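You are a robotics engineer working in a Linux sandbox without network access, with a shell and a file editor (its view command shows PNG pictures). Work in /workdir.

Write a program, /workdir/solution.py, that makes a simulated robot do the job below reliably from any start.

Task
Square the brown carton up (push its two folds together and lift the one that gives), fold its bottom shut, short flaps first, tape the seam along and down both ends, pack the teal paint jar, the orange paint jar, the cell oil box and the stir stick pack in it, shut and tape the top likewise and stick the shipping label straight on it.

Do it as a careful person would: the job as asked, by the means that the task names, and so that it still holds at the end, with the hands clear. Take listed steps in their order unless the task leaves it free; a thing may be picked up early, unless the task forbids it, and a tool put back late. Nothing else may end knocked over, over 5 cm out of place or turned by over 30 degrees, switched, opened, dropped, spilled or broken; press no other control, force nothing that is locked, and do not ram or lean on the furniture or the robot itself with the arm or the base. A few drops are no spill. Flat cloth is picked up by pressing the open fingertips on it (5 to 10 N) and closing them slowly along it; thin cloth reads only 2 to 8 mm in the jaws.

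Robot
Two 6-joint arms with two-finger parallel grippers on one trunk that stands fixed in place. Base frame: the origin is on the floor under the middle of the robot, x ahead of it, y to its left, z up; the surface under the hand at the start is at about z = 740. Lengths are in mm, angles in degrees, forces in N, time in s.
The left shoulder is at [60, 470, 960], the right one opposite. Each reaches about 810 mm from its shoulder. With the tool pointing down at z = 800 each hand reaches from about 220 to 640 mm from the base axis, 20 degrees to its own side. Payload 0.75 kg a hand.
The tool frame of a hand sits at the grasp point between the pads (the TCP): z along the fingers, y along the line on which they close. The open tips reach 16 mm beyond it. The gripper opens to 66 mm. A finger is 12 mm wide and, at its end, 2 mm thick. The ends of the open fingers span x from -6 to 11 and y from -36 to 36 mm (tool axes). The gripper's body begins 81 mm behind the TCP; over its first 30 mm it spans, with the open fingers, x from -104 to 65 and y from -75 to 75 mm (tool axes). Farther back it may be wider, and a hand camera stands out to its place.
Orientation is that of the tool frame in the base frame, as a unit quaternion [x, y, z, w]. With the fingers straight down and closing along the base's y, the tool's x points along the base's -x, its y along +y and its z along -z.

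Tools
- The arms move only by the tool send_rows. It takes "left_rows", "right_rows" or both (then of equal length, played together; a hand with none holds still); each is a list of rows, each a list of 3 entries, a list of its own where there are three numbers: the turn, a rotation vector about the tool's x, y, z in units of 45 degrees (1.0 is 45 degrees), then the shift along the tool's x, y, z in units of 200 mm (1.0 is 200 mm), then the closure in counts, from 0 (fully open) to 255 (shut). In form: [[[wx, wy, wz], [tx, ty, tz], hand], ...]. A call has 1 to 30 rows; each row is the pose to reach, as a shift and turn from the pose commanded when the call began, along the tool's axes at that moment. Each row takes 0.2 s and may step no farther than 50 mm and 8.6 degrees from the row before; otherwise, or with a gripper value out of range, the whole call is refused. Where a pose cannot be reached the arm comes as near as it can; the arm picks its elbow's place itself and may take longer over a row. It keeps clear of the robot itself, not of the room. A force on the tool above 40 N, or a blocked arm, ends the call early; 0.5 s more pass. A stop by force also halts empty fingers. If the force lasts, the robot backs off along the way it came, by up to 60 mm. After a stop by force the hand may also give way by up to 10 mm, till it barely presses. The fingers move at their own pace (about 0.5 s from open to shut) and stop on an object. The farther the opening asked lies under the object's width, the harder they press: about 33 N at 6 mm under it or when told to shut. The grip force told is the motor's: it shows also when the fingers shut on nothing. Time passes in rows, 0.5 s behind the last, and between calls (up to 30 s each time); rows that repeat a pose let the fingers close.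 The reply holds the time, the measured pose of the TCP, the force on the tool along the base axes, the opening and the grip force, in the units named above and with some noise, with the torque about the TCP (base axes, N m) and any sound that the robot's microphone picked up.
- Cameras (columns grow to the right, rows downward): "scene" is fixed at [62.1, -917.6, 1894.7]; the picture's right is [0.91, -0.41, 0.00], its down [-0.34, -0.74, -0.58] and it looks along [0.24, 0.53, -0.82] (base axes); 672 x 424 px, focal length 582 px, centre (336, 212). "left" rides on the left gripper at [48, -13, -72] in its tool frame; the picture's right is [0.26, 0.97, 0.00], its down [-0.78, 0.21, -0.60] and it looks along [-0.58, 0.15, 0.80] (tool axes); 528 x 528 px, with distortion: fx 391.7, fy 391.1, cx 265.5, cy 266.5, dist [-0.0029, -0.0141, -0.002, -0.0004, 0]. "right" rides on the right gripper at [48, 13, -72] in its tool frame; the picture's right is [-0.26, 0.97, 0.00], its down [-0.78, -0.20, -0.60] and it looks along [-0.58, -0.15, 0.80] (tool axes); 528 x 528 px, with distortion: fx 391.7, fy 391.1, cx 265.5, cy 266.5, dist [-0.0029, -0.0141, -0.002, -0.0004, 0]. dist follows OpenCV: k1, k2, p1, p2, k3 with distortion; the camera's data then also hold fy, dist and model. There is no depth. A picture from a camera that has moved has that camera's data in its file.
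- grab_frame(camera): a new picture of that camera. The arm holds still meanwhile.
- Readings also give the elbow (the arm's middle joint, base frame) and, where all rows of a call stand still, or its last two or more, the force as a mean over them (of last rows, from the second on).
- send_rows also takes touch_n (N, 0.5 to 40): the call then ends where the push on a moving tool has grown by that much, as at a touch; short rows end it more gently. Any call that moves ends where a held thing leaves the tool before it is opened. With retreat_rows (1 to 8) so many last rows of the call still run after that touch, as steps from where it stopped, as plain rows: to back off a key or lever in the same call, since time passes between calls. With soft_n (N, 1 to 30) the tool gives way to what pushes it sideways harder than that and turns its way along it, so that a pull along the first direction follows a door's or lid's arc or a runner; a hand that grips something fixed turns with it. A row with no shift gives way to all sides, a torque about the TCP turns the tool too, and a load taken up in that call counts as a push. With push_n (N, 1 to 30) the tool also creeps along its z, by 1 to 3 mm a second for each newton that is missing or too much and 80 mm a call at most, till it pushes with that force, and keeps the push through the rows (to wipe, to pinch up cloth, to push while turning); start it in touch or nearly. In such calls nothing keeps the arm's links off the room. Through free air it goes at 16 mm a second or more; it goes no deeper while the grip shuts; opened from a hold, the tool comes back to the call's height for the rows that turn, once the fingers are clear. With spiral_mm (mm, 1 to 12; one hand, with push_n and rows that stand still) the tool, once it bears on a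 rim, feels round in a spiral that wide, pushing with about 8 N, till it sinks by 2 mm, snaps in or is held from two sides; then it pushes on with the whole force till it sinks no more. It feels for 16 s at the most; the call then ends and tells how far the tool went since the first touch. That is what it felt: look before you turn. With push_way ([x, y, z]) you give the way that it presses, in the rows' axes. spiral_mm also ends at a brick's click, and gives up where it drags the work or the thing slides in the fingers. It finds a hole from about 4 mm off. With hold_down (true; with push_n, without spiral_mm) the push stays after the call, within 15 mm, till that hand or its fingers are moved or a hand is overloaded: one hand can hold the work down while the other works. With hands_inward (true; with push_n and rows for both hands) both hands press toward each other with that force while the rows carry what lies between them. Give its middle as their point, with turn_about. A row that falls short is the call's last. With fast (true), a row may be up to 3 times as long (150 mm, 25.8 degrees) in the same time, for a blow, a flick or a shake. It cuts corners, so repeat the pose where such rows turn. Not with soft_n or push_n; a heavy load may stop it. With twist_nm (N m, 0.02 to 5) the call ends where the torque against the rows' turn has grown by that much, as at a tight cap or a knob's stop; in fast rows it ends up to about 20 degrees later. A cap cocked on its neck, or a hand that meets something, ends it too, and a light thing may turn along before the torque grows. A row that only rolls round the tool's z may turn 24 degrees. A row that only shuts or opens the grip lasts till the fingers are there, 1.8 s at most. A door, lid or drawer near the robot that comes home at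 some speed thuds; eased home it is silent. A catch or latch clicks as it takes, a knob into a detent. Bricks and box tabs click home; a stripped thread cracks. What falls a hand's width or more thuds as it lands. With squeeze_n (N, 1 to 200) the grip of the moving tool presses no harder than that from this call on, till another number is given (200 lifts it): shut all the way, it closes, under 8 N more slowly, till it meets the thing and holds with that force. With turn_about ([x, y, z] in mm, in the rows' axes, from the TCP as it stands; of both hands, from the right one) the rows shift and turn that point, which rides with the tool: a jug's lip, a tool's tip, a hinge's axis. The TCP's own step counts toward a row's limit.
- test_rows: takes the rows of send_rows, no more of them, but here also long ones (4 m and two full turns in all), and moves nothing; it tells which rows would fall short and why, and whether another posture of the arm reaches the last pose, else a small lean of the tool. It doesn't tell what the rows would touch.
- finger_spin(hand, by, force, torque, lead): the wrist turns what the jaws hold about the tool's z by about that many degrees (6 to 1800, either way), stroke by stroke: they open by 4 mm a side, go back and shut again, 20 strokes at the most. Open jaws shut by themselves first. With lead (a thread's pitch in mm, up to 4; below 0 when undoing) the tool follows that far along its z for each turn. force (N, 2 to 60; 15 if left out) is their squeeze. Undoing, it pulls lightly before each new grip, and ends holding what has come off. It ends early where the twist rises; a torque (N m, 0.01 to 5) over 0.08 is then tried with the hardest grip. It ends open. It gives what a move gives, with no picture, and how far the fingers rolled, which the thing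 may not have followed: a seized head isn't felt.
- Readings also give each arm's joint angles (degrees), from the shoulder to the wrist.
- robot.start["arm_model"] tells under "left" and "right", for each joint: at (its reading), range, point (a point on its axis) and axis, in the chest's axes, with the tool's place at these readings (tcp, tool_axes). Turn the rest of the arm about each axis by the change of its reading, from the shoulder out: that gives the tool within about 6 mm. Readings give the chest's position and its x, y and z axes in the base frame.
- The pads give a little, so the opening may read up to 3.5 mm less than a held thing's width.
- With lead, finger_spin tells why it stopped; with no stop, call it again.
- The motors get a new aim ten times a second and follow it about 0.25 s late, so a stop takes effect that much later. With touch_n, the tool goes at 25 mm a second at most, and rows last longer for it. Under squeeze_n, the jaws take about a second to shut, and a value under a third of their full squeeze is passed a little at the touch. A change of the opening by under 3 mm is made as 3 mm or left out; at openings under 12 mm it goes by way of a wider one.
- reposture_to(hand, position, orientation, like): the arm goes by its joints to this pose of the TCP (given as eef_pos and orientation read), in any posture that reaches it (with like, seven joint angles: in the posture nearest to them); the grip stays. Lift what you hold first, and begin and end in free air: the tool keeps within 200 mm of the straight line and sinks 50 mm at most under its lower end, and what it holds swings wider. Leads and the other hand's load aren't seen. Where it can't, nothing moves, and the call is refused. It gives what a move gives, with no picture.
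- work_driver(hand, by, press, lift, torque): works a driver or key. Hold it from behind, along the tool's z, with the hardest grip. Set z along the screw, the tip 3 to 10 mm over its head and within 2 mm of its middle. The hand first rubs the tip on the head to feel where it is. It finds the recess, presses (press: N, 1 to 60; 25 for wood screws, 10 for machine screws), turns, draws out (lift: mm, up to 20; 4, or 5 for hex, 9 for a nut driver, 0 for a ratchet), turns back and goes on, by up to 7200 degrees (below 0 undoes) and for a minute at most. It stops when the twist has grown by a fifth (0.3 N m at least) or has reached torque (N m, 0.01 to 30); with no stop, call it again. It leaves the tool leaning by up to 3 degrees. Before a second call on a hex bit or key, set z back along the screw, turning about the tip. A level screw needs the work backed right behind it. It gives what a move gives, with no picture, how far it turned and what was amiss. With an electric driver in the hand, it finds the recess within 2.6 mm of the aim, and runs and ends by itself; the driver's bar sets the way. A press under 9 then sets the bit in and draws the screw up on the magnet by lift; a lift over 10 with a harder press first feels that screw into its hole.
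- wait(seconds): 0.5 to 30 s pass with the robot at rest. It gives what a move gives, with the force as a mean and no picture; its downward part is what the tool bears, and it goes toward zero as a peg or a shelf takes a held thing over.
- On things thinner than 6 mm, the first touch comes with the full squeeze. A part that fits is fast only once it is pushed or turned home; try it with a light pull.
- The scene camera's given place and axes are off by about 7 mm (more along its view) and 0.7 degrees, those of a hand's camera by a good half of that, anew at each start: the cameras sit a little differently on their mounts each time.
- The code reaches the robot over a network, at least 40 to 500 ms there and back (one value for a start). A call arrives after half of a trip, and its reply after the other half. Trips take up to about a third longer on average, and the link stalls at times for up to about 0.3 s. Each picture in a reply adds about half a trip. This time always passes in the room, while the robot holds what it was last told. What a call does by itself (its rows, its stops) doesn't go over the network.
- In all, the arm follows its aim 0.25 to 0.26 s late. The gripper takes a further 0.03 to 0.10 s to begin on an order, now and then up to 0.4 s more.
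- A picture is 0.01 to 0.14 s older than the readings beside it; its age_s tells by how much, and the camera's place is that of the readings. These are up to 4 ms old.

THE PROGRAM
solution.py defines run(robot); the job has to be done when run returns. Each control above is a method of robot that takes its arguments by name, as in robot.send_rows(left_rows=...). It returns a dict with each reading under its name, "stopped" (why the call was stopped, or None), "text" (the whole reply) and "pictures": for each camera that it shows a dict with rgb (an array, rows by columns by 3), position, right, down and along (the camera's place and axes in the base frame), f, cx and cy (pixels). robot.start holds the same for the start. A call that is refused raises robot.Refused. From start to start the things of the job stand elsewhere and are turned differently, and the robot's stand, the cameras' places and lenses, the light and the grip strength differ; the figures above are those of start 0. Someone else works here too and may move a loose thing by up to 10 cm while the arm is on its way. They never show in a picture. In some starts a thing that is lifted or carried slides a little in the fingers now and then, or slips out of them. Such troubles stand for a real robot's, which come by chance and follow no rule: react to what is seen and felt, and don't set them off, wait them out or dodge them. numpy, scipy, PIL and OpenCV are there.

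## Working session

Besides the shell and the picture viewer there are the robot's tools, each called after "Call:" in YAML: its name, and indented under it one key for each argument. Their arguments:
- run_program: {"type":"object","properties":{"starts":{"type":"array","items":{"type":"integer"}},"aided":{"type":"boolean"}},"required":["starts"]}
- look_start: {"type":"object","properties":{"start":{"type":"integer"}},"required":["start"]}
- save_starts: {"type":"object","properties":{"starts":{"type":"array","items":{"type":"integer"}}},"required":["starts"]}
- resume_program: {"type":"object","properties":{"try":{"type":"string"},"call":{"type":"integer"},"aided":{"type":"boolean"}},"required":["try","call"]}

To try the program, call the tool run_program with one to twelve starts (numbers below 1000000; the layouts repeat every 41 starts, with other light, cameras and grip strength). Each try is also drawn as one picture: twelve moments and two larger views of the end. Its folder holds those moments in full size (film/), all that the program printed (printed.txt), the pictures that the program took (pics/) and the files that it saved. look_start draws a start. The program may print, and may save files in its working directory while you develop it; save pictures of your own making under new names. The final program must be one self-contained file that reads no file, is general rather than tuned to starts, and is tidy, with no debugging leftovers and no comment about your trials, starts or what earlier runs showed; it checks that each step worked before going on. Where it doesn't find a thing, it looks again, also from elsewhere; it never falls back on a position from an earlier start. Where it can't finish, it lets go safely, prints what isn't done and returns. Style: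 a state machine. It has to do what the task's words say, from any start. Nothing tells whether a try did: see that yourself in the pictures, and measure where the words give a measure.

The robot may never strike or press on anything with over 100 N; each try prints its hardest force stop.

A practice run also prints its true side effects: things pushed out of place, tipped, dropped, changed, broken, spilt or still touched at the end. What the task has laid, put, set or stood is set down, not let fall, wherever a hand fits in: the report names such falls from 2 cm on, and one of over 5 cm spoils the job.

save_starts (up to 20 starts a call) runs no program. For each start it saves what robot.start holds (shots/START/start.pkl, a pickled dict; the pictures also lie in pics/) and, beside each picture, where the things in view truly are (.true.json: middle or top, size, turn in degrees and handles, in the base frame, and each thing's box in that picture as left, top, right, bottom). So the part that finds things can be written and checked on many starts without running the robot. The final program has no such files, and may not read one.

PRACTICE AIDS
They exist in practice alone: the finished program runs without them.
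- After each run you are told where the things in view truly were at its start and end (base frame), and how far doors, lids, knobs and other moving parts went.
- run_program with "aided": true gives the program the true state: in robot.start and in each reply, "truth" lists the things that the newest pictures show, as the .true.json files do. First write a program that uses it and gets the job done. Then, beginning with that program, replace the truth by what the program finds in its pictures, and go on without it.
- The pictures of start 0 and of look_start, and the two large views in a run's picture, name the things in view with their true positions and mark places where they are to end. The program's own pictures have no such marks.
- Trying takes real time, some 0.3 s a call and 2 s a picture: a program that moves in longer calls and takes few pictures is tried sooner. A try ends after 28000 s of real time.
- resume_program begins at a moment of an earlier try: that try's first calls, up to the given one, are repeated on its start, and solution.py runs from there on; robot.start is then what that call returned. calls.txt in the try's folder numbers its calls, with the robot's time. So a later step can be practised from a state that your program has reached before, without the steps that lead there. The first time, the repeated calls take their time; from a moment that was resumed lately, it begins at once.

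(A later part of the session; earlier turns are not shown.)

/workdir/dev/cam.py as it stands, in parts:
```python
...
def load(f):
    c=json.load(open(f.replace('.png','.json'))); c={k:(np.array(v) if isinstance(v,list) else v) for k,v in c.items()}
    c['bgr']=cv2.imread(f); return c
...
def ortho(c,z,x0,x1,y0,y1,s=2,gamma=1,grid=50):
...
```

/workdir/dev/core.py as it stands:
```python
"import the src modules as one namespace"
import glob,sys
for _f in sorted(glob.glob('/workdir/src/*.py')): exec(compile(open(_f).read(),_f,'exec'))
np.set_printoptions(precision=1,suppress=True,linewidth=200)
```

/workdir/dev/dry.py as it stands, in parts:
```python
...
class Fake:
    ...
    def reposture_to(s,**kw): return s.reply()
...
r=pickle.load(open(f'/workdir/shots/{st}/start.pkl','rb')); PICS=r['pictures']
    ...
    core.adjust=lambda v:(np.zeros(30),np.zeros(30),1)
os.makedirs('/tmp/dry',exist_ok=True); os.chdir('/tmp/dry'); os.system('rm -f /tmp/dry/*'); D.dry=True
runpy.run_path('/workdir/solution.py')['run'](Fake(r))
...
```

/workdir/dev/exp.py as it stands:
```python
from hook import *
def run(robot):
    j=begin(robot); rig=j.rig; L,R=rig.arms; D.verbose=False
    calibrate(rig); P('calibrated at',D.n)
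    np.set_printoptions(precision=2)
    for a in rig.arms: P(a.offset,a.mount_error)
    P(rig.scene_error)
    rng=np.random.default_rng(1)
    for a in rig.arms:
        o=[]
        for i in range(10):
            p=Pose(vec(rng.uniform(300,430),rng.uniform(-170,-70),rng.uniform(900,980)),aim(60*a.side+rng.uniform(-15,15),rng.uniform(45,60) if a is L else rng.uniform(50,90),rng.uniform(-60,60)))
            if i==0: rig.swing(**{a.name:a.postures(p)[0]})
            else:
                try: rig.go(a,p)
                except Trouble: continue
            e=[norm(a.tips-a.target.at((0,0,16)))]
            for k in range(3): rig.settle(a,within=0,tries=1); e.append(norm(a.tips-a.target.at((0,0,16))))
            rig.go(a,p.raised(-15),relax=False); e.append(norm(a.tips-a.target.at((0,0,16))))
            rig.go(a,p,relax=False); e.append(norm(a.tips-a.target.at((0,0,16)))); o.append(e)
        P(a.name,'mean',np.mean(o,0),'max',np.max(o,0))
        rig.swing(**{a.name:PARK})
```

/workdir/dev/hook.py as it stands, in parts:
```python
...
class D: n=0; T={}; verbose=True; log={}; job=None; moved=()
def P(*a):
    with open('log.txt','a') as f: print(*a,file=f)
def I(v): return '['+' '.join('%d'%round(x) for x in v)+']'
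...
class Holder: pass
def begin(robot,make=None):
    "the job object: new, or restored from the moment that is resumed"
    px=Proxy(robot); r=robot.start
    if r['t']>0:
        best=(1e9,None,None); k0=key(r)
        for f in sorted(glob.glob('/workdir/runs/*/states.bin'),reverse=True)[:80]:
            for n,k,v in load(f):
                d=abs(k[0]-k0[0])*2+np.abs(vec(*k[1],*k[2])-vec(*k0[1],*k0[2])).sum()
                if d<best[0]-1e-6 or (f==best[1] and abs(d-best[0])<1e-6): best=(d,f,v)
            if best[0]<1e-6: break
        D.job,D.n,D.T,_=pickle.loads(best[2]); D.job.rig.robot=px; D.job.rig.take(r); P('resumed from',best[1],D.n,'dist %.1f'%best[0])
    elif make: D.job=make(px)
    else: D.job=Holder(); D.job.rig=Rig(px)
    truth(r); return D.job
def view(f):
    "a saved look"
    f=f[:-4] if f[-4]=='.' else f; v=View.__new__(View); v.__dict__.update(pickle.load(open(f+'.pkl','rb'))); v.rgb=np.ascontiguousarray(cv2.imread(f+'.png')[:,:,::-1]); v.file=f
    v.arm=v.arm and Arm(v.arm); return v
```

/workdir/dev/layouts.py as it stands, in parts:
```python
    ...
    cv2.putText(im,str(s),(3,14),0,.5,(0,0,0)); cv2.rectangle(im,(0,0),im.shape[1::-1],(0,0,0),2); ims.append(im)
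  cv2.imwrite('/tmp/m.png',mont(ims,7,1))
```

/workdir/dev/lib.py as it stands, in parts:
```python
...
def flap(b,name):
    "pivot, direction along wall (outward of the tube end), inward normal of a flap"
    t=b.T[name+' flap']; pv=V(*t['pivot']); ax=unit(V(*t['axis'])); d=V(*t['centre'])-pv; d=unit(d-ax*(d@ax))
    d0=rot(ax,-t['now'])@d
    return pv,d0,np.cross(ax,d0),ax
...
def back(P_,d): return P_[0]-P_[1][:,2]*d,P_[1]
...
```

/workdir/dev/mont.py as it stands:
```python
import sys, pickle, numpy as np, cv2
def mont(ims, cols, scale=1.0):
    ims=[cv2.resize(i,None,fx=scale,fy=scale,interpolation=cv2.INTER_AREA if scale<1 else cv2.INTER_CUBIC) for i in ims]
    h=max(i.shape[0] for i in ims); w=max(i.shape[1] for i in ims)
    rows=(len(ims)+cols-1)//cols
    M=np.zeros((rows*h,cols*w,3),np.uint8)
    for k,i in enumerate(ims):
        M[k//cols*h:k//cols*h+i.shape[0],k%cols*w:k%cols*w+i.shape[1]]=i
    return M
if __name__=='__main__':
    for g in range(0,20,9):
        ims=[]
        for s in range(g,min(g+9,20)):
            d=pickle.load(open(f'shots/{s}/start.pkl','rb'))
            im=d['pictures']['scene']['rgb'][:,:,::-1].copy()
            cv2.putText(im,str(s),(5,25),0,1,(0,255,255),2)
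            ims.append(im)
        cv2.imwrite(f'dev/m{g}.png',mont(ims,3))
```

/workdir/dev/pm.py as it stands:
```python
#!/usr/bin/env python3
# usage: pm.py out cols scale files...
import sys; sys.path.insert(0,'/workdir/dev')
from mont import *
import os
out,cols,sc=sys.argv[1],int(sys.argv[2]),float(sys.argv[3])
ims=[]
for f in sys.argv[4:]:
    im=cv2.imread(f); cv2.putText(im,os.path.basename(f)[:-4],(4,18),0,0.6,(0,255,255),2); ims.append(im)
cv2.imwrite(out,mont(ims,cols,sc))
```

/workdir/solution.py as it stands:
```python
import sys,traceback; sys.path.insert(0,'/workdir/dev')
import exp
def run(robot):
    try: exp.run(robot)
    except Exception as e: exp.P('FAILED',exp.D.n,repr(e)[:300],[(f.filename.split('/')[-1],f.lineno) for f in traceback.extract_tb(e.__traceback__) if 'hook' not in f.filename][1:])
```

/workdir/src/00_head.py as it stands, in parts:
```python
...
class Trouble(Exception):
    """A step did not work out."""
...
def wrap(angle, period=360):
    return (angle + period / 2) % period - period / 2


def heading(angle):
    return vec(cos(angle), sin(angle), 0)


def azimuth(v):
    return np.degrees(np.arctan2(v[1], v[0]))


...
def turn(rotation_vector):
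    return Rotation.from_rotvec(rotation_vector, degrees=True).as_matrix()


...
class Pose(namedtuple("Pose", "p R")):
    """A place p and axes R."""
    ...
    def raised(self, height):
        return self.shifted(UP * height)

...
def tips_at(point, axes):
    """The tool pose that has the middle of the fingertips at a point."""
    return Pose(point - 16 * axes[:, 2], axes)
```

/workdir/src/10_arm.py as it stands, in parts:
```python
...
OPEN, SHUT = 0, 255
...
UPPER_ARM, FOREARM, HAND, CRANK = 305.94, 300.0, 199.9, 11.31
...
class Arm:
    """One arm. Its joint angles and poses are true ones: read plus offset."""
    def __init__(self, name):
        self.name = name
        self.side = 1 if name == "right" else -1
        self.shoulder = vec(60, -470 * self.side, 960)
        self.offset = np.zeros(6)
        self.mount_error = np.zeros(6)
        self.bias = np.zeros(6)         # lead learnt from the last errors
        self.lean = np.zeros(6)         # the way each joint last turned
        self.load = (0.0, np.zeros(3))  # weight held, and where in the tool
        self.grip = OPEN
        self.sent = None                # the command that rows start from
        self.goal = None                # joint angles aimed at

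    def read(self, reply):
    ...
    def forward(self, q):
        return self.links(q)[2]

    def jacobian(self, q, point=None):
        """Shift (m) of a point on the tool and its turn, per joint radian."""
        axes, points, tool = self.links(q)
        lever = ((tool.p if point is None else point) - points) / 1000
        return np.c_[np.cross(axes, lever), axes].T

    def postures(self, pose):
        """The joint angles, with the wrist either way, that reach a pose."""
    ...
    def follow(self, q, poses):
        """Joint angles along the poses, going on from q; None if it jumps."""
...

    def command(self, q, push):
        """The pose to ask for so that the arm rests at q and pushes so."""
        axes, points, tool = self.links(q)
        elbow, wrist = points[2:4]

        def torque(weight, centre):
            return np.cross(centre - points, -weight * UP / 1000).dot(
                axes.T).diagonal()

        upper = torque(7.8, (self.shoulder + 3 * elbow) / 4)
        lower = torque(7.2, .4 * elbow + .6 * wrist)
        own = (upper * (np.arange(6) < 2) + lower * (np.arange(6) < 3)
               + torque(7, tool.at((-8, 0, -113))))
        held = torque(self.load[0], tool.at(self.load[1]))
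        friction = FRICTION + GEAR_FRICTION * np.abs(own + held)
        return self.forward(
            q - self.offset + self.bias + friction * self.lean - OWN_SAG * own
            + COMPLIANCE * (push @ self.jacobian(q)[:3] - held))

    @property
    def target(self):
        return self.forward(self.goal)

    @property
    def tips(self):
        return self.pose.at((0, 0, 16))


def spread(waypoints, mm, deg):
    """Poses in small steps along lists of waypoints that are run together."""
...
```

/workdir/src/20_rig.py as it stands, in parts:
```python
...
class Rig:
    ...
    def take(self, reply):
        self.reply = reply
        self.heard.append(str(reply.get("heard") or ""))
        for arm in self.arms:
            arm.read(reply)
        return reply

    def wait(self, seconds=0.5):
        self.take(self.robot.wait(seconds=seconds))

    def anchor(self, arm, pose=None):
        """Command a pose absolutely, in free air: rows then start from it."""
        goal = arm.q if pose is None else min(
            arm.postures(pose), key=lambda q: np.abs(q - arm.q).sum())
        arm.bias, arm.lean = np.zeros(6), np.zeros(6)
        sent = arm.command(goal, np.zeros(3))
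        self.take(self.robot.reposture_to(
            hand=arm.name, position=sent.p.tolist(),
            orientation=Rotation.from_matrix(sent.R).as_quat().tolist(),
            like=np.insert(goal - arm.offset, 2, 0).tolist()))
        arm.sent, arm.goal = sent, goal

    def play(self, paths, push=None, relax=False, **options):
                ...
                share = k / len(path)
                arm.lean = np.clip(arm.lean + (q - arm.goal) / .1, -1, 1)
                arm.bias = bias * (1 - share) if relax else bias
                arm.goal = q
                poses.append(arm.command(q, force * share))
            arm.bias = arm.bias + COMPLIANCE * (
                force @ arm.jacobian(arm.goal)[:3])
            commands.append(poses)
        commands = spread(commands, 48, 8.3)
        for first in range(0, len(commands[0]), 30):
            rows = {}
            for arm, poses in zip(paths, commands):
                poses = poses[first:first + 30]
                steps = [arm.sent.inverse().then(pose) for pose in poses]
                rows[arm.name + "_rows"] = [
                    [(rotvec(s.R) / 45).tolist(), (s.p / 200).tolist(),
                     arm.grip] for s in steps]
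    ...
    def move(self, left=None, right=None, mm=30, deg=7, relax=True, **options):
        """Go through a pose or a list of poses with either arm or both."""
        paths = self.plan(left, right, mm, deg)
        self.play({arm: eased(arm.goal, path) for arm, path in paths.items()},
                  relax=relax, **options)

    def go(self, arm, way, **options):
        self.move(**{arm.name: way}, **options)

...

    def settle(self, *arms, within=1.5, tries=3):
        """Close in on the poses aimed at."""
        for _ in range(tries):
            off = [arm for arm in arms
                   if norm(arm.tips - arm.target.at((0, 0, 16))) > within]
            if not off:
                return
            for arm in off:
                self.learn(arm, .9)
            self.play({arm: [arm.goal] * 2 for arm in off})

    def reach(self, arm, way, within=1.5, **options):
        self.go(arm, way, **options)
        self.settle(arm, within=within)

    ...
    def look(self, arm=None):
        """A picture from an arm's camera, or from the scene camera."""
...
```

```bash
cd /workdir; for r in 036 041 042 043 052; do echo "== $r"; cat runs/${r}_start7/solution.py 2>/dev/null | tail -n +3; done; echo; head -30 runs/017_start7/log.txt | cut -c1-110 | tail -14; echo; sed -n 1,16p runs/018_start7/log.txt | cut -c1-100
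```

```text
== 036
def run(robot):
    b=Bot(robot); X=V(1,0,0); Y=V(0,1,0)
    b.look('scene')
    pv,d,n,ax=flap(b,'left bottom'); pv=V(434,-35,914); n=-Y; d=UP
    def T(a):
        t=np.radians(a); R=aim(-80,np.interp(a,[0,60,140],[35,45,60]),180); r=np.interp(a,[60,140],[58,35]); s=np.interp(a,[45,120],[32,65])
        return tip(pv-X*s+r*(np.cos(t)*d+np.sin(t)*n)-4*(np.cos(t)*n-np.sin(t)*d),R),R
    b.by('left',(-20,90,60))
    enter(b,'left',[(T(-30)[0]+Y*60,T(0)[1])]+[T(a) for a in (-30,0,60,150)])
    b.go(left=T(-30))
    track(b,left=[T(a) for a in (-20,-10,0,10,20,30,40,50,60,75,90,90)])
    b.look('scene','left')
    b.go(left=[T(a) for a in (75,60,45,30)]); b.wait(2); P('rest',b.angles())
    track(b,left=[T(a) for a in (45,60,75,90,105,120,135,150,150)])
    b.look('scene','left')
    b.go(left=[T(a) for a in (120,90,60,30)]); b.wait(2); P('rest',b.angles())
== 041
def run(robot):
    b=Bot(robot); X=V(1,0,0); Y=V(0,1,0)
    b.look('scene'); c,ex,ey=B=box(b); pv=flap(b,'right bottom')[0]; P('!',B,pv)
    R=aim(az(ey),80,90)
    T=lambda i,d: (tip(pv+ey*i+ex*8-UP*d,R),R)
    track(b,right=[T(50,0),T(48,10),T(48,20),T(48,28),T(48,36),T(48,44)],fmax=16)
    b.look('right')
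    d=914-(b.pose('right')[0][2]-16)-3; P('depth',d)
    track(b,right=[T(i,d) for i in (42,36,30,24,18,12,6,0)],fmax=22)
    b.look('scene'); b.wait(30); b.wait(30); P(b.angles())
    b.by('right',(0,20,70),mm=20)
    for t in (1,2,4,8,16): b.wait(t); P('rest',b.angles())
== 042
def run(robot):
    b=Bot(robot); X=V(1,0,0); Y=V(0,1,0)
    b.by('right',(0,0,40)); b.by('left',(0,0,-6)); b.look('scene'); c,ex,ey=B=box(b); pv=flap(b,'left bottom')[0]; P('!',B,pv)
    R=aim(az(ey),80,90)
    T=lambda i,d: (tip(pv-ey*i+ex*8-UP*d,R),R)
    b.go(right=[(b.cmd['right'][0]+V(-25,40,0),R),T(48,-45)])
    track(b,right=[T(48,-15),T(48,10),T(48,25),T(48,38),T(36,40),T(26,40),T(18,40),T(12,40)],fmax=18)
    b.go(right=[T(50,20),T(60,-60),T(180,-110)]); b.wait(1); P('rest',b.angles())
    b.grip('left',60); b.by('left',(0,50,60)); b.grip('left',255); b.look('scene'); B=box(b); P('!',B)
    side={'left':-1,'right':1}
    L=lambda h,a: longpush(B,h,side[h],a,918,s=30+side[h]*np.interp(a,[0,30],[22,0]))
    for h,sg in (('left',1),('right',-1)): enter(b,h,[(L(h,-30)[0]+UP*80+Y*80*sg,L(h,0)[1]),L(h,-30),L(h,90)])
    b.go(**{h:[(L(h,-30)[0]+UP*70,L(h,0)[1]),L(h,-30)] for h in H})
    track(b,**{h:[L(h,a) for a in (-20,-10,0,10,20,30,40,50,60,70,80,90,95,95)] for h in H})
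    b.look('scene')
    b.go(**{h:(b.pose(h)[0]+UP*80,None) for h in H},mm=10); b.wait(2); P('rest',b.angles())
    b.look('scene')
== 043
def run(robot):
    b=Bot(robot); X=V(1,0,0); Y=V(0,1,0)
    b.look('scene'); c,ex,ey=B=box(b); P('!',B)
    side={'left':-1,'right':1}
    L=lambda h,a: longpush(B,h,side[h],a,918,s=20,r=np.interp(a,[0,40],[52,44]),dip=45)
    for h,sg in (('left',1),('right',-1)): enter(b,h,[(L(h,-30)[0]+UP*80+Y*80*sg,L(h,0)[1]),L(h,-30),L(h,90)])
    b.go(**{h:[(L(h,-30)[0]+UP*70,L(h,0)[1]),L(h,-30)] for h in H})
    track(b,**{h:[L(h,a) for a in (-20,-10,0,10,20,30,40,50,60,70,80,90,100,105)] for h in H})
    b.look('scene')
    b.go(**{h:(b.pose(h)[0]+UP*90,None) for h in H},mm=10); b.wait(2); P('rest',b.angles())
    b.by('right',(0,-200,30))
    b.look('scene'); c,ex,ey=B=box(b); P('!',B)
    R=aim(az(-ey),40); T=lambda z:(tip(c+ey*40+UP*(178+z),R),R)
    b.go(left=(*T(80),0))
    track(b,left=[T(z) for z in (60,45,35,25,15,5,0,-5,-10)],fmax=26)
    b.look('scene')
== 052
def run(robot):
    b=Bot(robot); X=V(1,0,0); Y=V(0,1,0)
    c,T,N=seam(b,150)
    R=aim(az(T)+180-50,36); L=lambda z,n,s=10:(tip(c+T*s+N*n+UP*(178+z),R),R)
    b.go(left=L(80,0)); b.go(left=L(70,-22))
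    track(b,left=[L(z,n) for z,n in ((55,-22),(42,-20),(30,-16),(18,-10),(8,-5),(0,0),(-5,0),(-7,0))],fmax=24)
    b.verbose=False
    b.look('scene'); c,T,N=seam(b,150); S=c-T*108.75+UP*178.8
    K=lambda *a: tapepose(b,S,T,*a)
    b.go(right=K(-40,-45,93,0)); track(b,right=[K(-30,-45,93,0)]*2); b.look('scene'); tapelog(b,S,T)
    r,G=true_roller(b); p,Rr=b.pose('right'); b.mem['off']=r-p-Rr@b.mem['grip'].T@b.mem['roller']; P(b.mem['off'])
    def run_(*keys):
        for k in keys: track(b,right=[K(*k)],fmax=35,mm=6,deg=2.5); b.look('scene'); tapelog(b,S,T)
    run_((-22,-45,93,0),(-12,-45,93,2),(-12,-45,93,7),(-12,-30,93,7),(-12,-15,93,7),(-12,-2,93,7),(-10,6,80,7),(-5,11,65,7),(5,12,50,7),(25,12,48,7),(45,12,48,7))
    b.wait(.5); b.look('left')

#6 l p[400  38 752] e[9 8 6] F[-8 11  8] g0 W2 B:0,0,-,- T:0,0,0,0 in[352,-74,820,-88] 
#6 r p[ 406 -334  763] e[ 1 -7 -5] F[ 8 -3 -6] g0 W2 B:0,0,-,- T:0,0,0,0 in[352,-74,820,-88] 
#7 l p[402  37 752] e[18 14  4] F[ 0 10  9] g0 W2 B:0,0,-,- T:0,0,0,0 in[352,-74,820,-88] 
#7 r p[ 405 -334  764] e[  3 -15  -7] F[ 7 -8 -7] g0 W2 B:0,0,-,- T:0,0,0,0 in[352,-74,820,-88] 
#11 l p[402  37 752] e[24 21  2] F[-3 16 10] g0 W2 B:0,0,0,0 T:0,0,-,0 in[352,-73,821,-88] 
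#11 r p[ 405 -335  766] e[  6 -23  -7] F[  8 -10  -6] g0 W2 B:0,0,0,0 T:0,0,-,0 in[352,-73,821,-88] 
#12 l p[402  37 752] e[32 28  0] F[-1 17  9] g0 W2 B:0,0,0,0 T:0,0,-,0 in[351,-72,821,-89] 
#12 r p[ 403 -334  769] e[  7 -30  -8] F[  4 -15  -6] g0 W2 B:0,0,0,0 T:0,0,-,0 in[351,-72,821,-89] 
#13 l p[402  37 752] e[37 33 -1] F[-4 22  9] g0 W2 B:0,0,0,0 T:0,0,-,0 in[351,-72,822,-89] 
#13 r p[ 402 -334  770] e[  8 -36  -9] F[  2 -19  -5] g0 W2 B:0,0,0,0 T:0,0,-,0 in[351,-72,822,-89] 
#14 l p[402  37 752] e[42 38 -3] F[-4 25 12] g0 W2 B:0,0,0,0 T:0,0,-,0 in[351,-71,822,-89] 
#14 r p[ 402 -334  772] e[ 10 -42  -8] F[  3 -25  -4] g0 W2 B:0,0,0,0 T:0,0,-,0 in[351,-71,822,-89] 
#15 l p[402  36 751] e[48 43 -5] F[-1 24  9] g0 W8 B:0,0,0,0 T:0,0,-,0 in[351,-74,818,-89] 
#15 r p[ 402 -334  776] e[ 12 -47  -8] F[  2 -24  -4] g0 W8 B:0,0,0,0 T:0,0,-,0 in[351,-74,818,-89] 

resumed from /workdir/runs/017_start7/states.pkl 15 dist 1.1
[395.5 -73.2 740. ] [ 0. -1.  0.] [1. 0. 0.]
#16 l p[403  36 751] e[28 28  1] F[-8 22 12] g0 W10 B:0,0,-,- T:0,0,0,0 in[351,-74,818,-89] 
#16 r p[ 402 -333  780] e[  9 -31  -5] F[  7 -15  -3] g0 W10 B:0,0,-,- T:0,0,0,0 in[351,-74,818,-89]
#17 l p[404  36 751] e[19 19  3] F[-8 19 10] g0 W15 B:0,0,-,- T:0,0,0,0 in[351,-74,819,-89] 
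#17 r p[ 400 -330  794] e[  4 -24  -8] F[  2 -12  -4] g0 W15 B:0,0,-,- T:0,0,0,0 in[351,-74,819,-89]
#18 l p[405  36 751] e[15 13  4] F[-7 14 10] g0 W23 B:0,0,-,- T:0,0,0,0 in[352,-74,819,-89] 
#18 r p[ 399 -323  813] e[  2 -22  -8] F[ -1 -11  -4] g0 W23 B:0,0,-,- T:0,0,0,0 in[352,-74,819,-89]
#19 l p[408  38 751] e[15 11  5] F[-4 11 11] g0 W37 B:0,0,-,- T:0,0,0,0 in[354,-73,819,-90] 
#19 r p[ 401 -305  845] e[  4 -24  -7] F[ -3 -14   0] g0 W37 B:0,0,-,- T:0,0,0,0 in[354,-73,819,-90]
#20 l p[408  38 751] e[13  9  6] F[-6 13 10] g0 W54 B:0,0,-,- T:0,0,0,0 in[356,-75,819,-89] 
#20 r p[ 405 -276  876] e[  9 -24   1] F[ -6 -15  11] g0 W54 B:0,0,-,- T:0,0,0,0 in[356,-75,819,-89]
#21 l p[408  38 751] e[11  7  6] F[-8 14 11] g0 W79 B:0,0,-,0 T:0,0,0,- in[353,-75,819,-90] 
#21 r p[ 397 -223  891] e[ 1 -5  1] F[-6 -6  0] g0 W79 B:0,0,-,0 T:0,0,0,- in[353,-75,819,-90] 
#22 l p[408  38 751] e[11  8  6] F[-9 13 11] g0 W109 B:0,0,-,0 T:0,0,-,0 in[357,-128,824,-89] 
#22 r p[ 402 -200  893] e[  7 -21  -2] F[ -8 -15   0] g0 W109 B:0,0,-,0 T:0,0,-,0 in[357,-128,824,-8
```

```bash
cd /workdir/dev; python3 - <<'E'
from cam import *
from mont import mont
ims=[]
for s in range(41):
    c=load(f'/workdir/shots/{s}/pics/000_scene.png'); k=.2
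    im=ortho(c,742,100,850,-850,480,s=k,gamma=.8,grid=0)
    px=lambda x,y:(int((480-y)*k),int((850-x)*k))
    for x in (220,600): cv2.line(im,px(x,480),px(x,-850),(0,255,0),1)
    for y in (240,-500): cv2.line(im,px(100,y),px(850,y),(0,255,0),1)
    cv2.putText(im,str(s),(3,14),0,.5,(0,255,255),2); ims.append(im)
cv2.imwrite('/tmp/m.png',mont(ims,7,1))
E
```

```text
(no output)
```

View /tmp/m.png

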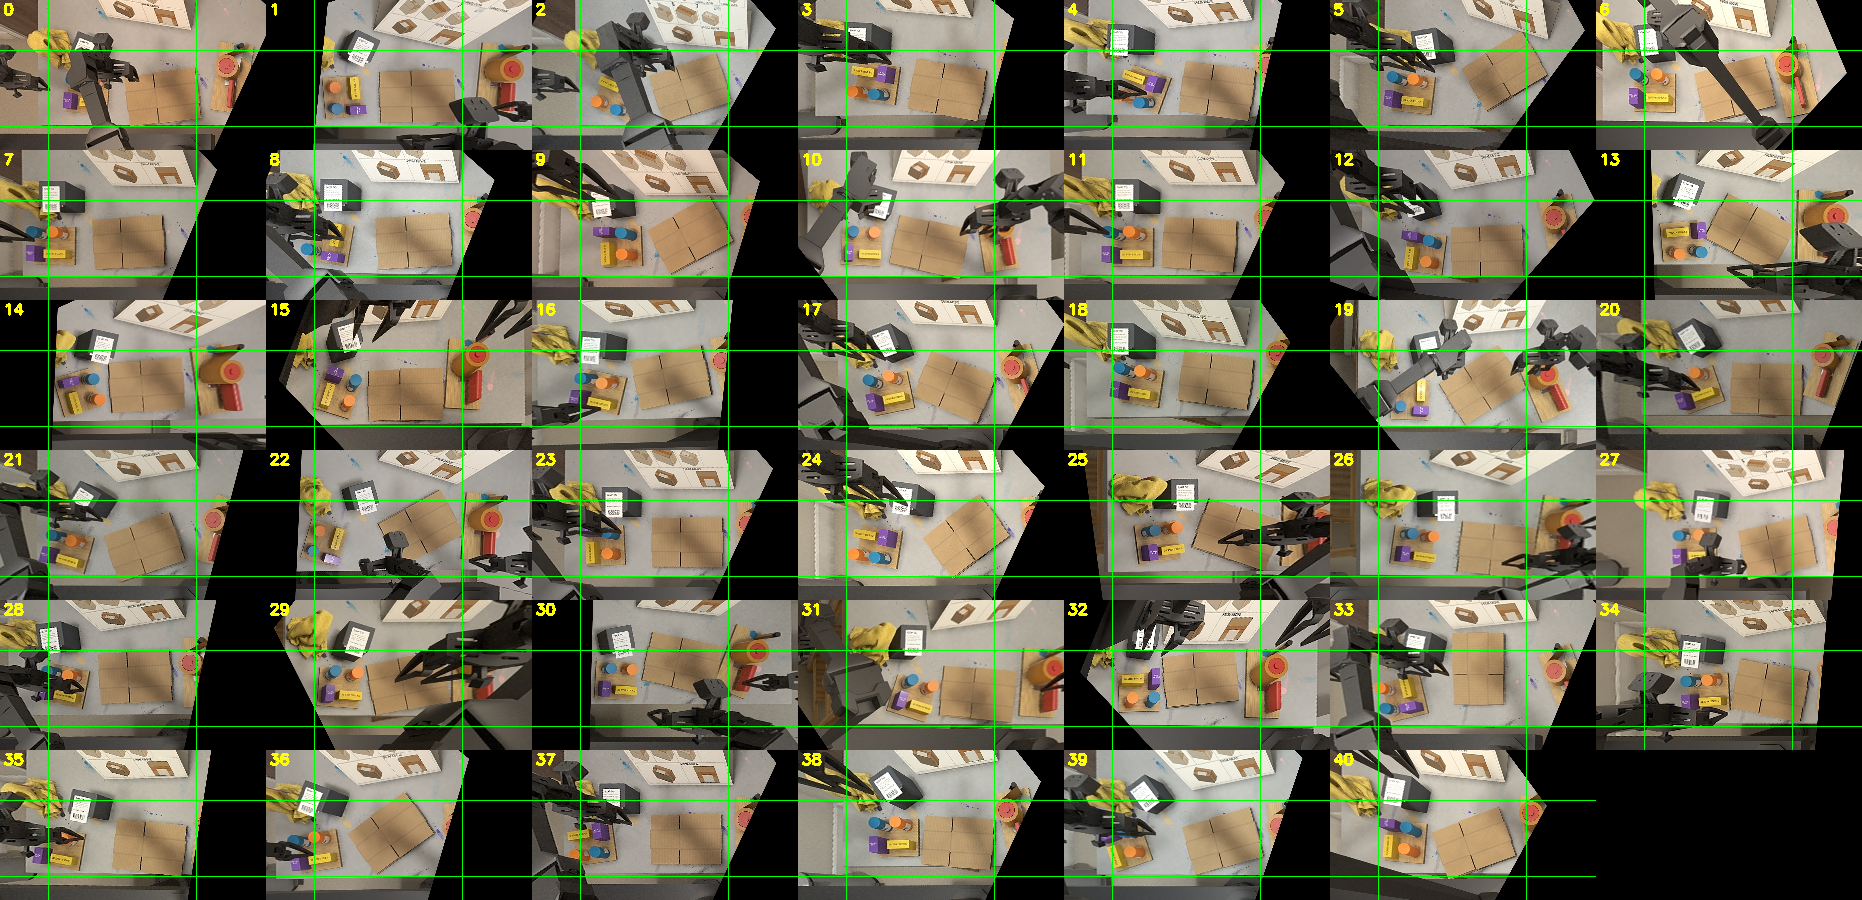

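```bash
cd /workdir/dev; python3 - <<'E'
from cam import *
from mont import mont
ims=[]
for s in (30,32,16,3,24,9):
    c=load(f'/workdir/shots/{s}/pics/000_scene.png'); k=.42
    im=ortho(c,742,100,850,-700,480,s=k,gamma=.7,grid=100)
    cv2.putText(im,str(s),(43,44),0,.7,(0,255,255),2); ims.append(im)
cv2.imwrite('/tmp/m.png',mont(ims,3,1))
E
```

```text
(no output)
```

View /tmp/m.png

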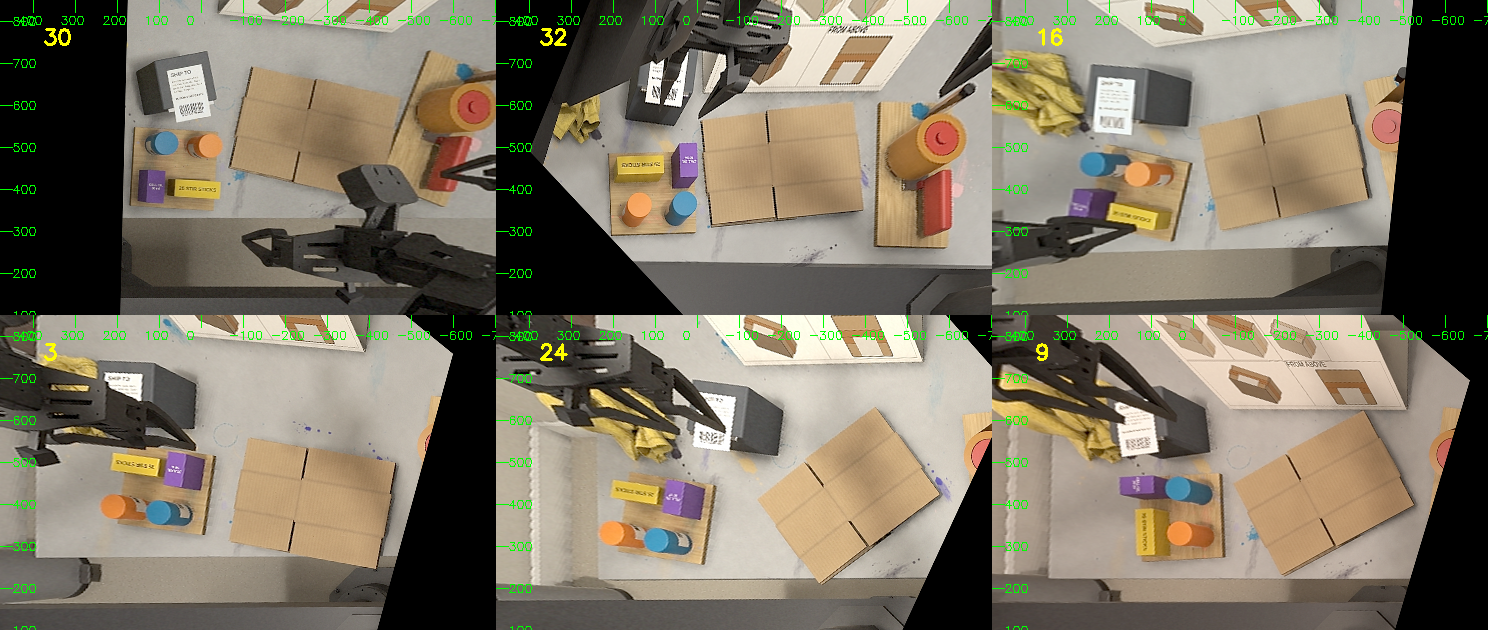

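```bash
cd /workdir
cut -c1-100 runs/041_start7/log.txt | head -24; cut -c1-100 runs/042_start7/log.txt | sed -n 2,18p; python3 dev/pm.py dev/a.png 2 1 runs/041_start7/L1*_scene.png; ls runs/041_start7/*.png
```

```text
resumed from /workdir/runs/040_start7/states.pkl 118 dist 0.9
! (array([ 374., -122.,  740.]), array([ 1. ,  0.1, -0. ]), array([-0.1,  1. ,  0. ])) [ 386. -231. 
#120 r e[1 1 0] F[-7 -6  2] W87 B:72,93,1,-3 T:-,1,-,3 in[376,-121,913,-83] 
#121 r e[2 2 5] F[-1  0  6] W87 B:72,98,1,-3 T:-,1,-,3 in[376,-121,913,-83] 
#122 r e[2 0 2] F[-1  1  7] W87 B:72,112,1,-3 T:-,1,-,2 in[375,-121,913,-83] 
#123 r e[ 0 -2  1] F[2 2 6] W87 B:72,121,2,-3 T:-,1,-,1 in[374,-122,913,-83] 
#124 r e[ 0  0 -1] F[0 2 4] W87 B:72,126,2,-3 T:-,1,-,0 in[369,-125,913,-85] 
#125 r e[0 0 1] F[2 2 6] W88 B:72,130,2,-3 T:-,1,-,0 in[369,-125,913,-85] 
depth 40.299999999999955
#127 r e[-1  5 -3] F[6 7 5] W88 B:72,131,2,-3 T:-1,1,0,0 in[369,-125,913,-85] 
#128 r e[-4  5 -3] F[4 7 3] W87 B:72,134,2,-4 T:-1,1,0,-1 in[367,-127,913,-86] 
#129 r e[-3 -3 -5] F[ 5  7 -1] W87 B:72,143,1,-4 T:-1,1,0,-1 in[364,-129,913,-87] 
#130 r e[-2  0 -3] F[ 8  8 -1] W87 B:72,143,1,-4 T:-1,1,0,-1 in[364,-129,913,-87] 
#131 r e[-2  2  0] F[8 8 0] W87 B:72,144,1,-4 T:-1,1,0,-1 in[363,-130,914,-87] 
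#132 r e[-4  6  0] F[ 5 12  1] W87 B:72,144,0,-4 T:-1,1,0,-1 in[362,-131,914,-87] 
#133 r e[-6 10  1] F[ 4 14  1] W87 B:72,144,0,-4 T:-1,1,0,-1 in[362,-133,914,-88] 
#134 r e[-7 11  3] F[ 3 18  3] W86 B:72,143,-4,-4 T:-1,1,0,-1 in[363,-136,915,-89] 
W85 B:69,143,-5,-4 T:-,1,-,0 in[363,-136,915,-89]
#138 r p[ 403 -240  948] e[ -2  -3 -11] F[ 0  0 -5] g0 W87 B:69,87,0,-4 T:-,1,-,0 in[358,-136,916,-8
rest W87 B:69,86,0,-4 T:-,1,-,0 in[359,-136,916,-88]
rest W87 B:69,86,0,-4 T:-,1,-,0 in[359,-135,916,-88]
rest W87 B:69,86,0,-4 T:-,1,-,0 in[359,-135,916,-88]
rest W87 B:69,86,0,-4 T:-,1,-,0 in[359,-135,916,-88]
rest W87 B:69,86,0,-4 T:-,0,-,0 in[359,-135,916,-88]
#140 r p[ 404 -239  990] e[-1 -2 -9] F[ 1 -2 -4] g0 W87 B:69,86,0,-4 T:-,1,0,0 in[359,-136,916,-88] 
#141 l p[272 -46 978] e[-1 -1  6] F[ 1 -2  4] g2 W87 B:69,86,0,-4 T:-,1,0,0 in[361,-135,917,-87] 
! (array([ 361., -135.,  740.]), array([ 1. ,  0.1, -0. ]), array([-0.1,  1. ,  0. ])) [356. -32. 91
#143 r p[366 -84 978] e[-1 -2  0] F[-6 -7 -4] g0 W87 B:69,86,0,-4 T:-,-,0,0 in[361,-135,917,-87] 
#144 r e[3 2 6] F[2 1 4] W87 B:69,86,0,-4 T:-,-,0,0 in[361,-135,917,-87] 
#145 r e[2 1 5] F[1 1 5] W87 B:98,86,1,-4 T:-,-,0,0 in[360,-135,916,-87] 
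#146 r e[-1  1  3] F[1 2 6] W87 B:120,86,1,-4 T:-,-,0,0 in[359,-135,915,-87] 
#147 r e[-1  0  1] F[1 1 6] W87 B:134,86,1,-4 T:-,-,0,0 in[359,-135,915,-87] 
#148 r e[ 5 -8 -1] F[ -6 -11   7] W87 B:137,86,1,-3 T:-,-,0,2 in[364,-133,915,-87] 
#149 r e[ 8 -7 -2] F[ -6 -12   4] W90 B:141,86,1,-4 T:-,-,0,2 in[366,-130,914,-86] 
#150 r e[ 3 -3 -1] F[ -4 -12   3] W92 B:149,86,2,-3 T:-,-,0,2 in[367,-129,914,-85] 
#151 r e[ 1 -2  0] F[ -4 -14   1] W92 B:156,86,2,-2 T:-,-,0,2 in[367,-128,914,-84] 
#152 r p[ 376 -210 1041] e[ 3  4 -2] F[8 6 1] g0 W92 B:86,86,2,-1 T:-,1,0,- in[365,-131,914,-86] 
rest W92 B:86,86,2,-1 T:-,1,0,- in[365,-131,914,-86]
#154 l p[274 -44 975] e[1 1 3] F[ 2 -2  2] g50 W88 B:86,86,1,-1 T:-,1,0,- in[360,-125,911,-85] 
#155 l p[ 275    2 1025] e[ 2 -3 -7] F[ 5 -8 -1] g50 W88 B:86,86,1,-1 T:-,1,-,1 in[360,-125,911,-85]
#156 l p[ 275    3 1025] e[ 2 -3 -8] F[ 4 -6 -2] g0 W88 B:86,86,1,-1 T:-,1,-,1 in[360,-125,911,-85] 
runs/041_start7/L119_scene.png
runs/041_start7/L126_right.png
runs/041_start7/L135_scene.png
runs/041_start7/film.png
```

```bash
cd /workdir
cat > src/50_model.py <<'E'
# ---------------------------------------------------------------- the carton

LONG, SHORT, WALL, FLAP, CARD = 210.0, 150.0, 101.0, 75.0, 3.5
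HALF_LONG, HALF_SHORT = LONG / 2 + CARD, SHORT / 2 + CARD
SEAM = 150          # the seam's azimuth in which the gun can run along it
NEAR, FAR = RIGHT, LEFT = -1, 1


class Box:
    """The standing carton. s runs along its seam toward the robot's left, n
    across it away from the robot, and h up from the top of its shut flaps."""

    def __init__(self, x, y, seam, top, skew=0.0):
        self.seam = SEAM + wrap(seam - SEAM + 25, 180) - 25
        self.top, self.skew = top, skew
        self.centre = vec(x, y, top)
        self.along, self.across = heading(self.seam), heading(self.seam - 90)

    def at(self, s, n, h):
        return self.centre + s * self.along + n * self.across + h * UP

    def aim(self, off_seam, dip, roll=0):
        return aim(self.seam + off_seam, dip, roll)

    def on_short(self, end, angle, radius, n=0.0):
        """A point just outside the short flap that is folded by an angle."""
        inward = radius * sin(angle) - 5 * cos(angle)
        return self.at(end * (LONG / 2 + 2 - inward), n,
                       radius * cos(angle) + 4 * sin(angle) - 5)

    def on_long(self, side, angle, radius, s=0.0):
        inward = radius * sin(angle) - 5 * cos(angle)
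        return self.at(s, side * (SHORT / 2 + 2 - inward),
                       radius * cos(angle) + 2 * sin(angle) - 2)


ON_FLAPS, ON_BOTTOM = TABLE + 178.8, TABLE + 106.5      # heights of its top


E
cat > src/25_route.py <<'E'
# ---------------------------------------------------------------- routes

HAND_POINTS = np.array(
    [(x, y, z) for x, half, depths in (
        (-22, 75, (-81, -111)), (22, 75, (-81, -111)), (65, 28, (-81, -111)),
        (-104, 25, (-81, -130)), (-32, 42, (-140, -220)),
        (32, 42, (-140, -220)), (0, 36, (16,)))
     for y in (-half, half) for z in depths], float)


def headroom(arm, q, heaps):
    """How far the hand and what it holds stay above the platform, the things
    on the table, the leaflet behind them, and heaps (centre, radius)."""
    points = arm.forward(q).at(np.vstack([HAND_POINTS, *arm.held]))
    floor = np.maximum(TABLE + np.where(points[:, 0] < 215, 97, 80),
                       TABLE + 2 * (points[:, 0] - 610))
    for centre, radius in heaps:
        outside = np.maximum(0, norm((points - centre)[:, :2], axis=1) - radius)
        floor = np.maximum(floor, centre[2] - 3 * outside)
    return (points[:, 2] - floor).min()


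def branches(arm, poses):
    """(joint margin, first posture) for the ways to run through the poses."""
    dense = spread([[poses[0]] + list(poses)], 25, 6)[0]
    found = []
    for q in arm.postures(poses[0]):
        path = arm.follow(q, dense)
        if path:
            found.append((min(min(arm.margin(x), abs(x[4]) + 3,
                                  x[2] - CRANK - 5) for x in path), q))
    return found


def choose(arm, options):
    """The list of poses, and its first posture, that suits the arm best."""
    rated = [(min(margin, 15) - .02 * np.abs(q - arm.goal).sum() - .3 * i, i, q)
             for i, poses in enumerate(options)
             for margin, q in branches(arm, poses)]
    if not rated:
        raise Trouble(f"out of the {arm.name} arm's reach")
    _, i, q = max(rated, key=lambda entry: entry[0])
    return options[i], q


def route(arm, goal, heaps):
    """Postures by which the arm swings to the goal and keeps its headroom."""
    def lifted(q, by):
        return q + vec(0, -.55, -.3, 0, 0, 0) * by

    need = min(10, headroom(arm, arm.goal, heaps) - 8,
               headroom(arm, goal, heaps) - 8)
    middle = (arm.goal + goal) / 2
    ways = [[]] + [[lifted(middle, by)] for by in (10, 20, 35)] + [
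        [lifted(arm.goal, by), lifted(goal, by)] for by in (10, 20, 35, 50)]
    for way in ways:
        stops = [arm.goal] + way + [goal]
        if all(headroom(arm, q, heaps) >= need and arm.margin(q) >= 0
               for a, b in zip(stops, stops[1:])
               for q in np.linspace(a, b, 12)):
            return stops[1:]
    raise Trouble(f"no free way for the {arm.name} arm")


E
sed -i 's/^        self.grip = OPEN$/        self.held = []                  # its outline, as points in the tool\n        self.grip = OPEN/' src/10_arm.py
cat > src/70_erect.py <<'E'
# ---------------------------------------------------------------- the job

Flat = namedtuple("Flat", "centre along deep")


class Job:
    """What is known of the work, and the moves that all steps share."""

    def __init__(self, robot):
        self.rig = Rig(robot)
        self.left, self.right = self.rig.arms
        self.heaps = []
        self.spot = vec(370, -120, TABLE)
        self.box = None

    def swing(self, arm, posture):
        for stop in route(arm, posture, self.heaps):
            self.rig.swing(**{arm.name: stop})

    def enter(self, arm, *options):
        """Swing to the start of the best of some lists of poses; return it."""
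        poses, posture = choose(arm, options)
        self.swing(arm, posture)
        return poses

    def park(self, *arms):
        for arm in arms:
            self.swing(arm, PARK)

    def stands(self, box):
        self.box = box
        self.heaps = [(box.at(0, 0, FLAP), 135)]
        return box


def open_carton(job):
    """Push the two folds together and lift the right one, which gives."""
    rig, left, right = job.rig, job.left, job.right
    flat = see_flat(job)
    u, yaw = flat.along, azimuth(flat.along)
    fixed, giving = flat.centre - 180 * u, flat.centre + 180 * u
    hinge = giving - SHORT * u + CARD * UP
    left.grip = right.grip = SHUT

    def peg(axes, out, up):
        return tips_at(fixed - out * u + up * UP, axes)

    def lifter(axes, angle, out=0):
        return tips_at(hinge + (SHORT * cos(angle) + 6 + out) * u
                       + UP * max(SHORT * sin(angle) - 15, -1), axes)

    radial = azimuth(fixed - left.shoulder)
    blocking = job.enter(left, *[
        [peg(axes, 14, 100), peg(axes, 14, 20), peg(axes, 6, 0)]
        for dip in (60, 50, 42) for az in (yaw, (yaw + radial) / 2, radial)
        for axes in [aim(az, dip, -90)]])
    pushing = job.enter(right, *[
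        [lifter(axes, 0, 12).raised(100), lifter(axes, 0, 12).raised(20),
         lifter(axes, 0, 12), lifter(axes, 105)]
        for roll in (0, 180) for dip in (88, 78)
        for axes in [turn(8 * flat.deep) @ aim(yaw + 90, dip, roll)]])
    axes = pushing[0].R
    rig.move(blocking[1], pushing[1])
    rig.settle(left, right, tries=1)
    rig.move(blocking[2], pushing[2], mm=8, push={left: -10 * UP})
    rig.go(right, lifter(axes, 0, -6), mm=6, relax=False)
    rest = norm(left.tips - right.tips)
    force = 0
    for level in (8, 14, 19, 23, 26, 29, 32, 35):
        rig.move(left.target, right.target.raised(2), relax=False,
                 push={left: (level - force) * u, right: (force - level) * u})
        force = level
        P("   gap", norm(left.tips - right.tips) - rest, right.tips[2])
        if right.tips[2] > TABLE + 26:
            break
    for angle, level in ((20, .7), (30, .5), (45, .4), (60, .35), (75, .3),
                         (90, .3), (100, .3), (108, .3)):
        change = level * max(force, 1) - force if angle == 20 else 0
        rig.move(left.target, lifter(axes, angle), mm=12, relax=False)
    rig.go(right, [lifter(axes, a) for a in (90, 75, 60, 45)]
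           + [lifter(axes, 45, 30)], mm=15)


E
cat >> dev/hook.py <<'E'
core.P=P
def tlook(job):
    v=D.verbose; job.rig.look(); return D.T
def t_flat(job):
    t=tlook(job)['inside']; y=t['yaw']; u,w=heading(y),heading(y+90); c=vec(*t['top'])+44.5*w+75*u; c[2]=TABLE
    return Flat(c,u,w)
def wall_angle():
    c=[(t['n'],t['now'] if n!='back wall' else 180-t['now']) for n,t in D.T.items() if n in('left wall','right wall','back wall')]
    return max(c)[1]
def t_box(job,top=None):
    t=tlook(job)['inside']; top=top or job.box.top; W=wall_angle(); u=heading(t['yaw']); n=np.cross(UP,u)*(1 if top>TABLE+150 else -1)
    c=vec(*t['top'])+75*cos(W)*u+75*(sin(W)-1)*n
    b=Box(c[0],c[1],t['yaw'],top,90-W); P('   box',I(c),'seam %.0f W %.0f'%(b.seam,W),'age',D.n-t['n']); return job.stands(b)
core.see_flat=t_flat; core.see_box=t_box
E
python3 - <<'E'
s=open('/workdir/dev/hook.py').read()
s=s.replace("D.job,D.n,D.T,_=pickle.loads(best[2]); D.job.rig.robot=px;","""D.job,D.n,D.T,_=pickle.loads(best[2])
        if not isinstance(D.job,Job):
            old=D.job.rig; D.job=Job(px); D.job.rig=old; D.job.left,D.job.right=old.arms
        for k,v in Job(px).__dict__.items(): D.job.__dict__.setdefault(k,v)
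        for a in D.job.rig.arms:
            for k,v in Arm(a.name).__dict__.items(): a.__dict__.setdefault(k,v)
        D.job.rig.robot=px;""").replace("else: D.job=Holder(); D.job.rig=Rig(px)","else: D.job=Job(px)")
open('/workdir/dev/hook.py','w').write(s)
E
grep -n "" runs/057_start7/calls.txt | sed -n 66,71p | cut -c1-100
```

```text
66:66 138.6 s send_rows
67:67 138.8 s grab_frame
68:68 144.4 s send_rows
69:69 148.7 s wait
70:70 153.6 s send_rows
71:71 154.8 s send_rows
```

```bash
cd /workdir; python3 - <<'E'
s=open('src/10_arm.py').read()
s=s.replace("""        self.lean = np.zeros(6) ""","""        self.push = np.zeros(3)         # force that the hand is to exert
        self.lean = np.zeros(6) """).replace("def command(self, q, push):","def command(self, q):").replace("(push @ self.jacobian(q)[:3] - held)","(self.push @ self.jacobian(q)[:3] - held)")
s=s.replace('''    @property
    def target(self):''','''    def give_up(self):
        """Aim at where the arm is, with no lead."""
        self.bias, self.lean = np.zeros((2, 6))
        self.goal, self.push = self.q, np.zeros(3)
        self.sent = self.command(self.q)

    @property
    def target(self):''')
open('src/10_arm.py','w').write(s)
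s=open('src/20_rig.py').read()
a=s.index("    def anchor"); b=s.index("        commands = spread(commands")
s=s[:a]+'''    def anchor(self, arm):
        """Command the present pose absolutely, so that rows start from it."""
        arm.give_up()
        self.take(self.robot.reposture_to(
            hand=arm.name, position=arm.sent.p.tolist(),
            orientation=Rotation.from_matrix(arm.sent.R).as_quat().tolist(),
            like=np.insert(arm.goal - arm.offset, 2, 0).tolist()))

    def play(self, paths, push=None, relax=False, **options):
        """Run joint paths of equal length, {arm: [angles]}, together.

        push, {arm: force}, is built up on the way; relax lets former pushes
        and the learnt lead die away.
        """
        commands = []
        for arm, path in paths.items():
            poses, bias, before = [arm.sent], arm.bias, arm.push
            after = (push or {}).get(arm, before * (not relax))
            for k, q in enumerate(path, 1):
                share = k / len(path)
                arm.lean = np.clip(arm.lean + (q - arm.goal) / .1, -1, 1)
                arm.bias = bias * (1 - share * relax)
                arm.push = before + share * (after - before)
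                arm.goal = q
                poses.append(arm.command(q))
            commands.append(poses)
'''+s[b:]
s=s.replace("""                    arm.bias, arm.lean = np.zeros(6), np.zeros(6)
                    arm.goal = arm.q
                    arm.sent = arm.command(arm.q, np.zeros(3))
""","""                    arm.give_up()
""").replace("within=1.5, tries=3","within=1.8, tries=1").replace("def reach(self, arm, way, within=1.5, **options):","def reach(self, arm, way, **options):").replace("self.settle(arm, within=within)","self.settle(arm)")
open('src/20_rig.py','w').write(s)
s=open('src/70_erect.py').read()
a=s.index("    axes = pushing[0].R")
s=s[:a]+'''    axes = pushing[0].R
    rig.move(blocking[1], pushing[1])
    rig.settle(left, right)
    rig.move(blocking[2], pushing[2], mm=8, push={left: -10 * UP})
    rig.go(right, lifter(axes, 0, -6), mm=6)
    for force in (8, 14, 19, 23, 26, 29, 32, 35):
        rig.move(left.target, lifter(axes, 0, -6).raised(force * .6), push={
            left: force * u - 10 * UP, right: -force * u})
        if right.tips[2] > TABLE + 14:
            break
    else:
        raise Trouble("the fold did not give")
    for angle, share in ((15, .75), (22, .55), (30, .42), (45, .3), (60, .25),
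                         (75, .2), (90, .2), (105, .2)):
        rig.move(left.target, lifter(axes, angle), mm=12, push={
            left: share * force * u - 10 * UP, right: -share * force * u})
    rig.go(right, [lifter(axes, a) for a in (90, 75, 60, 45)]
           + [lifter(axes, 45, 30)], mm=15)
    rig.move(blocking[0], right.target.raised(70))


def stand_carton(job):
    """Take the lying tube by its upper near flap and hang it bottom up."""
    rig, left, right = job.rig, job.left, job.right
    flat, skew = see_lying(job)
    job.heaps = [(flat.centre + 140 * UP, 200)]
    job.park(left)
    edge = (flat.centre + (SHORT * cos(skew) - 75) * flat.along
            - (WALL / 2 + FLAP) * flat.deep + (SHORT * sin(skew) + 5) * UP)
    yaw = azimuth(flat.deep)
    hang = job.spot + vec(75, -70, 275)

    def way(roll):
        axes = aim(yaw, 32, roll)
        bite = Pose(edge + 30 * flat.deep + 8 * UP, axes)
        return [Pose(edge - 20 * flat.deep + 150 * UP, axes),
                Pose(edge - 20 * flat.deep + 35 * UP, axes), bite,
                bite.raised(125), Pose(hang + vec(-100, 0, 20), aim(5, 45, roll)),
                Pose(hang + vec(-50, 0, 25), aim(5, 70, roll)),
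                Pose(hang, aim(5, 96, roll))]

    right.grip = OPEN
    poses = job.enter(right, way(-90), way(90))
    rig.go(right, poses[1:3], mm=12)
    right.grip = SHUT
    rig.go(right, poses[2].raised(25), mm=8)
    rig.go(right, poses[3], mm=15)
    rig.go(right, poses[4:], mm=15, deg=4)


'''
open('src/70_erect.py','w').write(s)
E
cat >> dev/hook.py <<'E'
def t_lying(job): return t_flat(job),wall_angle()
core.see_lying=t_lying
def parts(): P('    ',{k.replace(' wall',''):I(v['centre']) for k,v in D.T.items() if 'wall' in k and v['n']>=D.n-1})
E
cat > dev/exp.py <<'E'
from hook import *
def run(robot):
    j=begin(robot); rig=j.rig; L,R=rig.arms
    open_carton(j); P('--',D.n); stand_carton(j); rig.wait(1); rig.look(); parts(); rig.look(R)
E
python3 - <<'E'
s=open('/workdir/dev/dry.py').read()
s=s.replace("os.makedirs('/tmp/dry'","""if len(args)>1 and not r.get('truth'): r['truth']=[]
os.makedirs('/tmp/dry'""")
open('/workdir/dev/dry.py','w').write(s)
E
python3 dev/dry.py 057_start7 69 -v | cut -c1-170
```

```text
FAILED 69 KeyError('pictures') [('exp.py', 3), ('70_erect.py', 10), ('20_rig.py', 19)]
dry end 69
```

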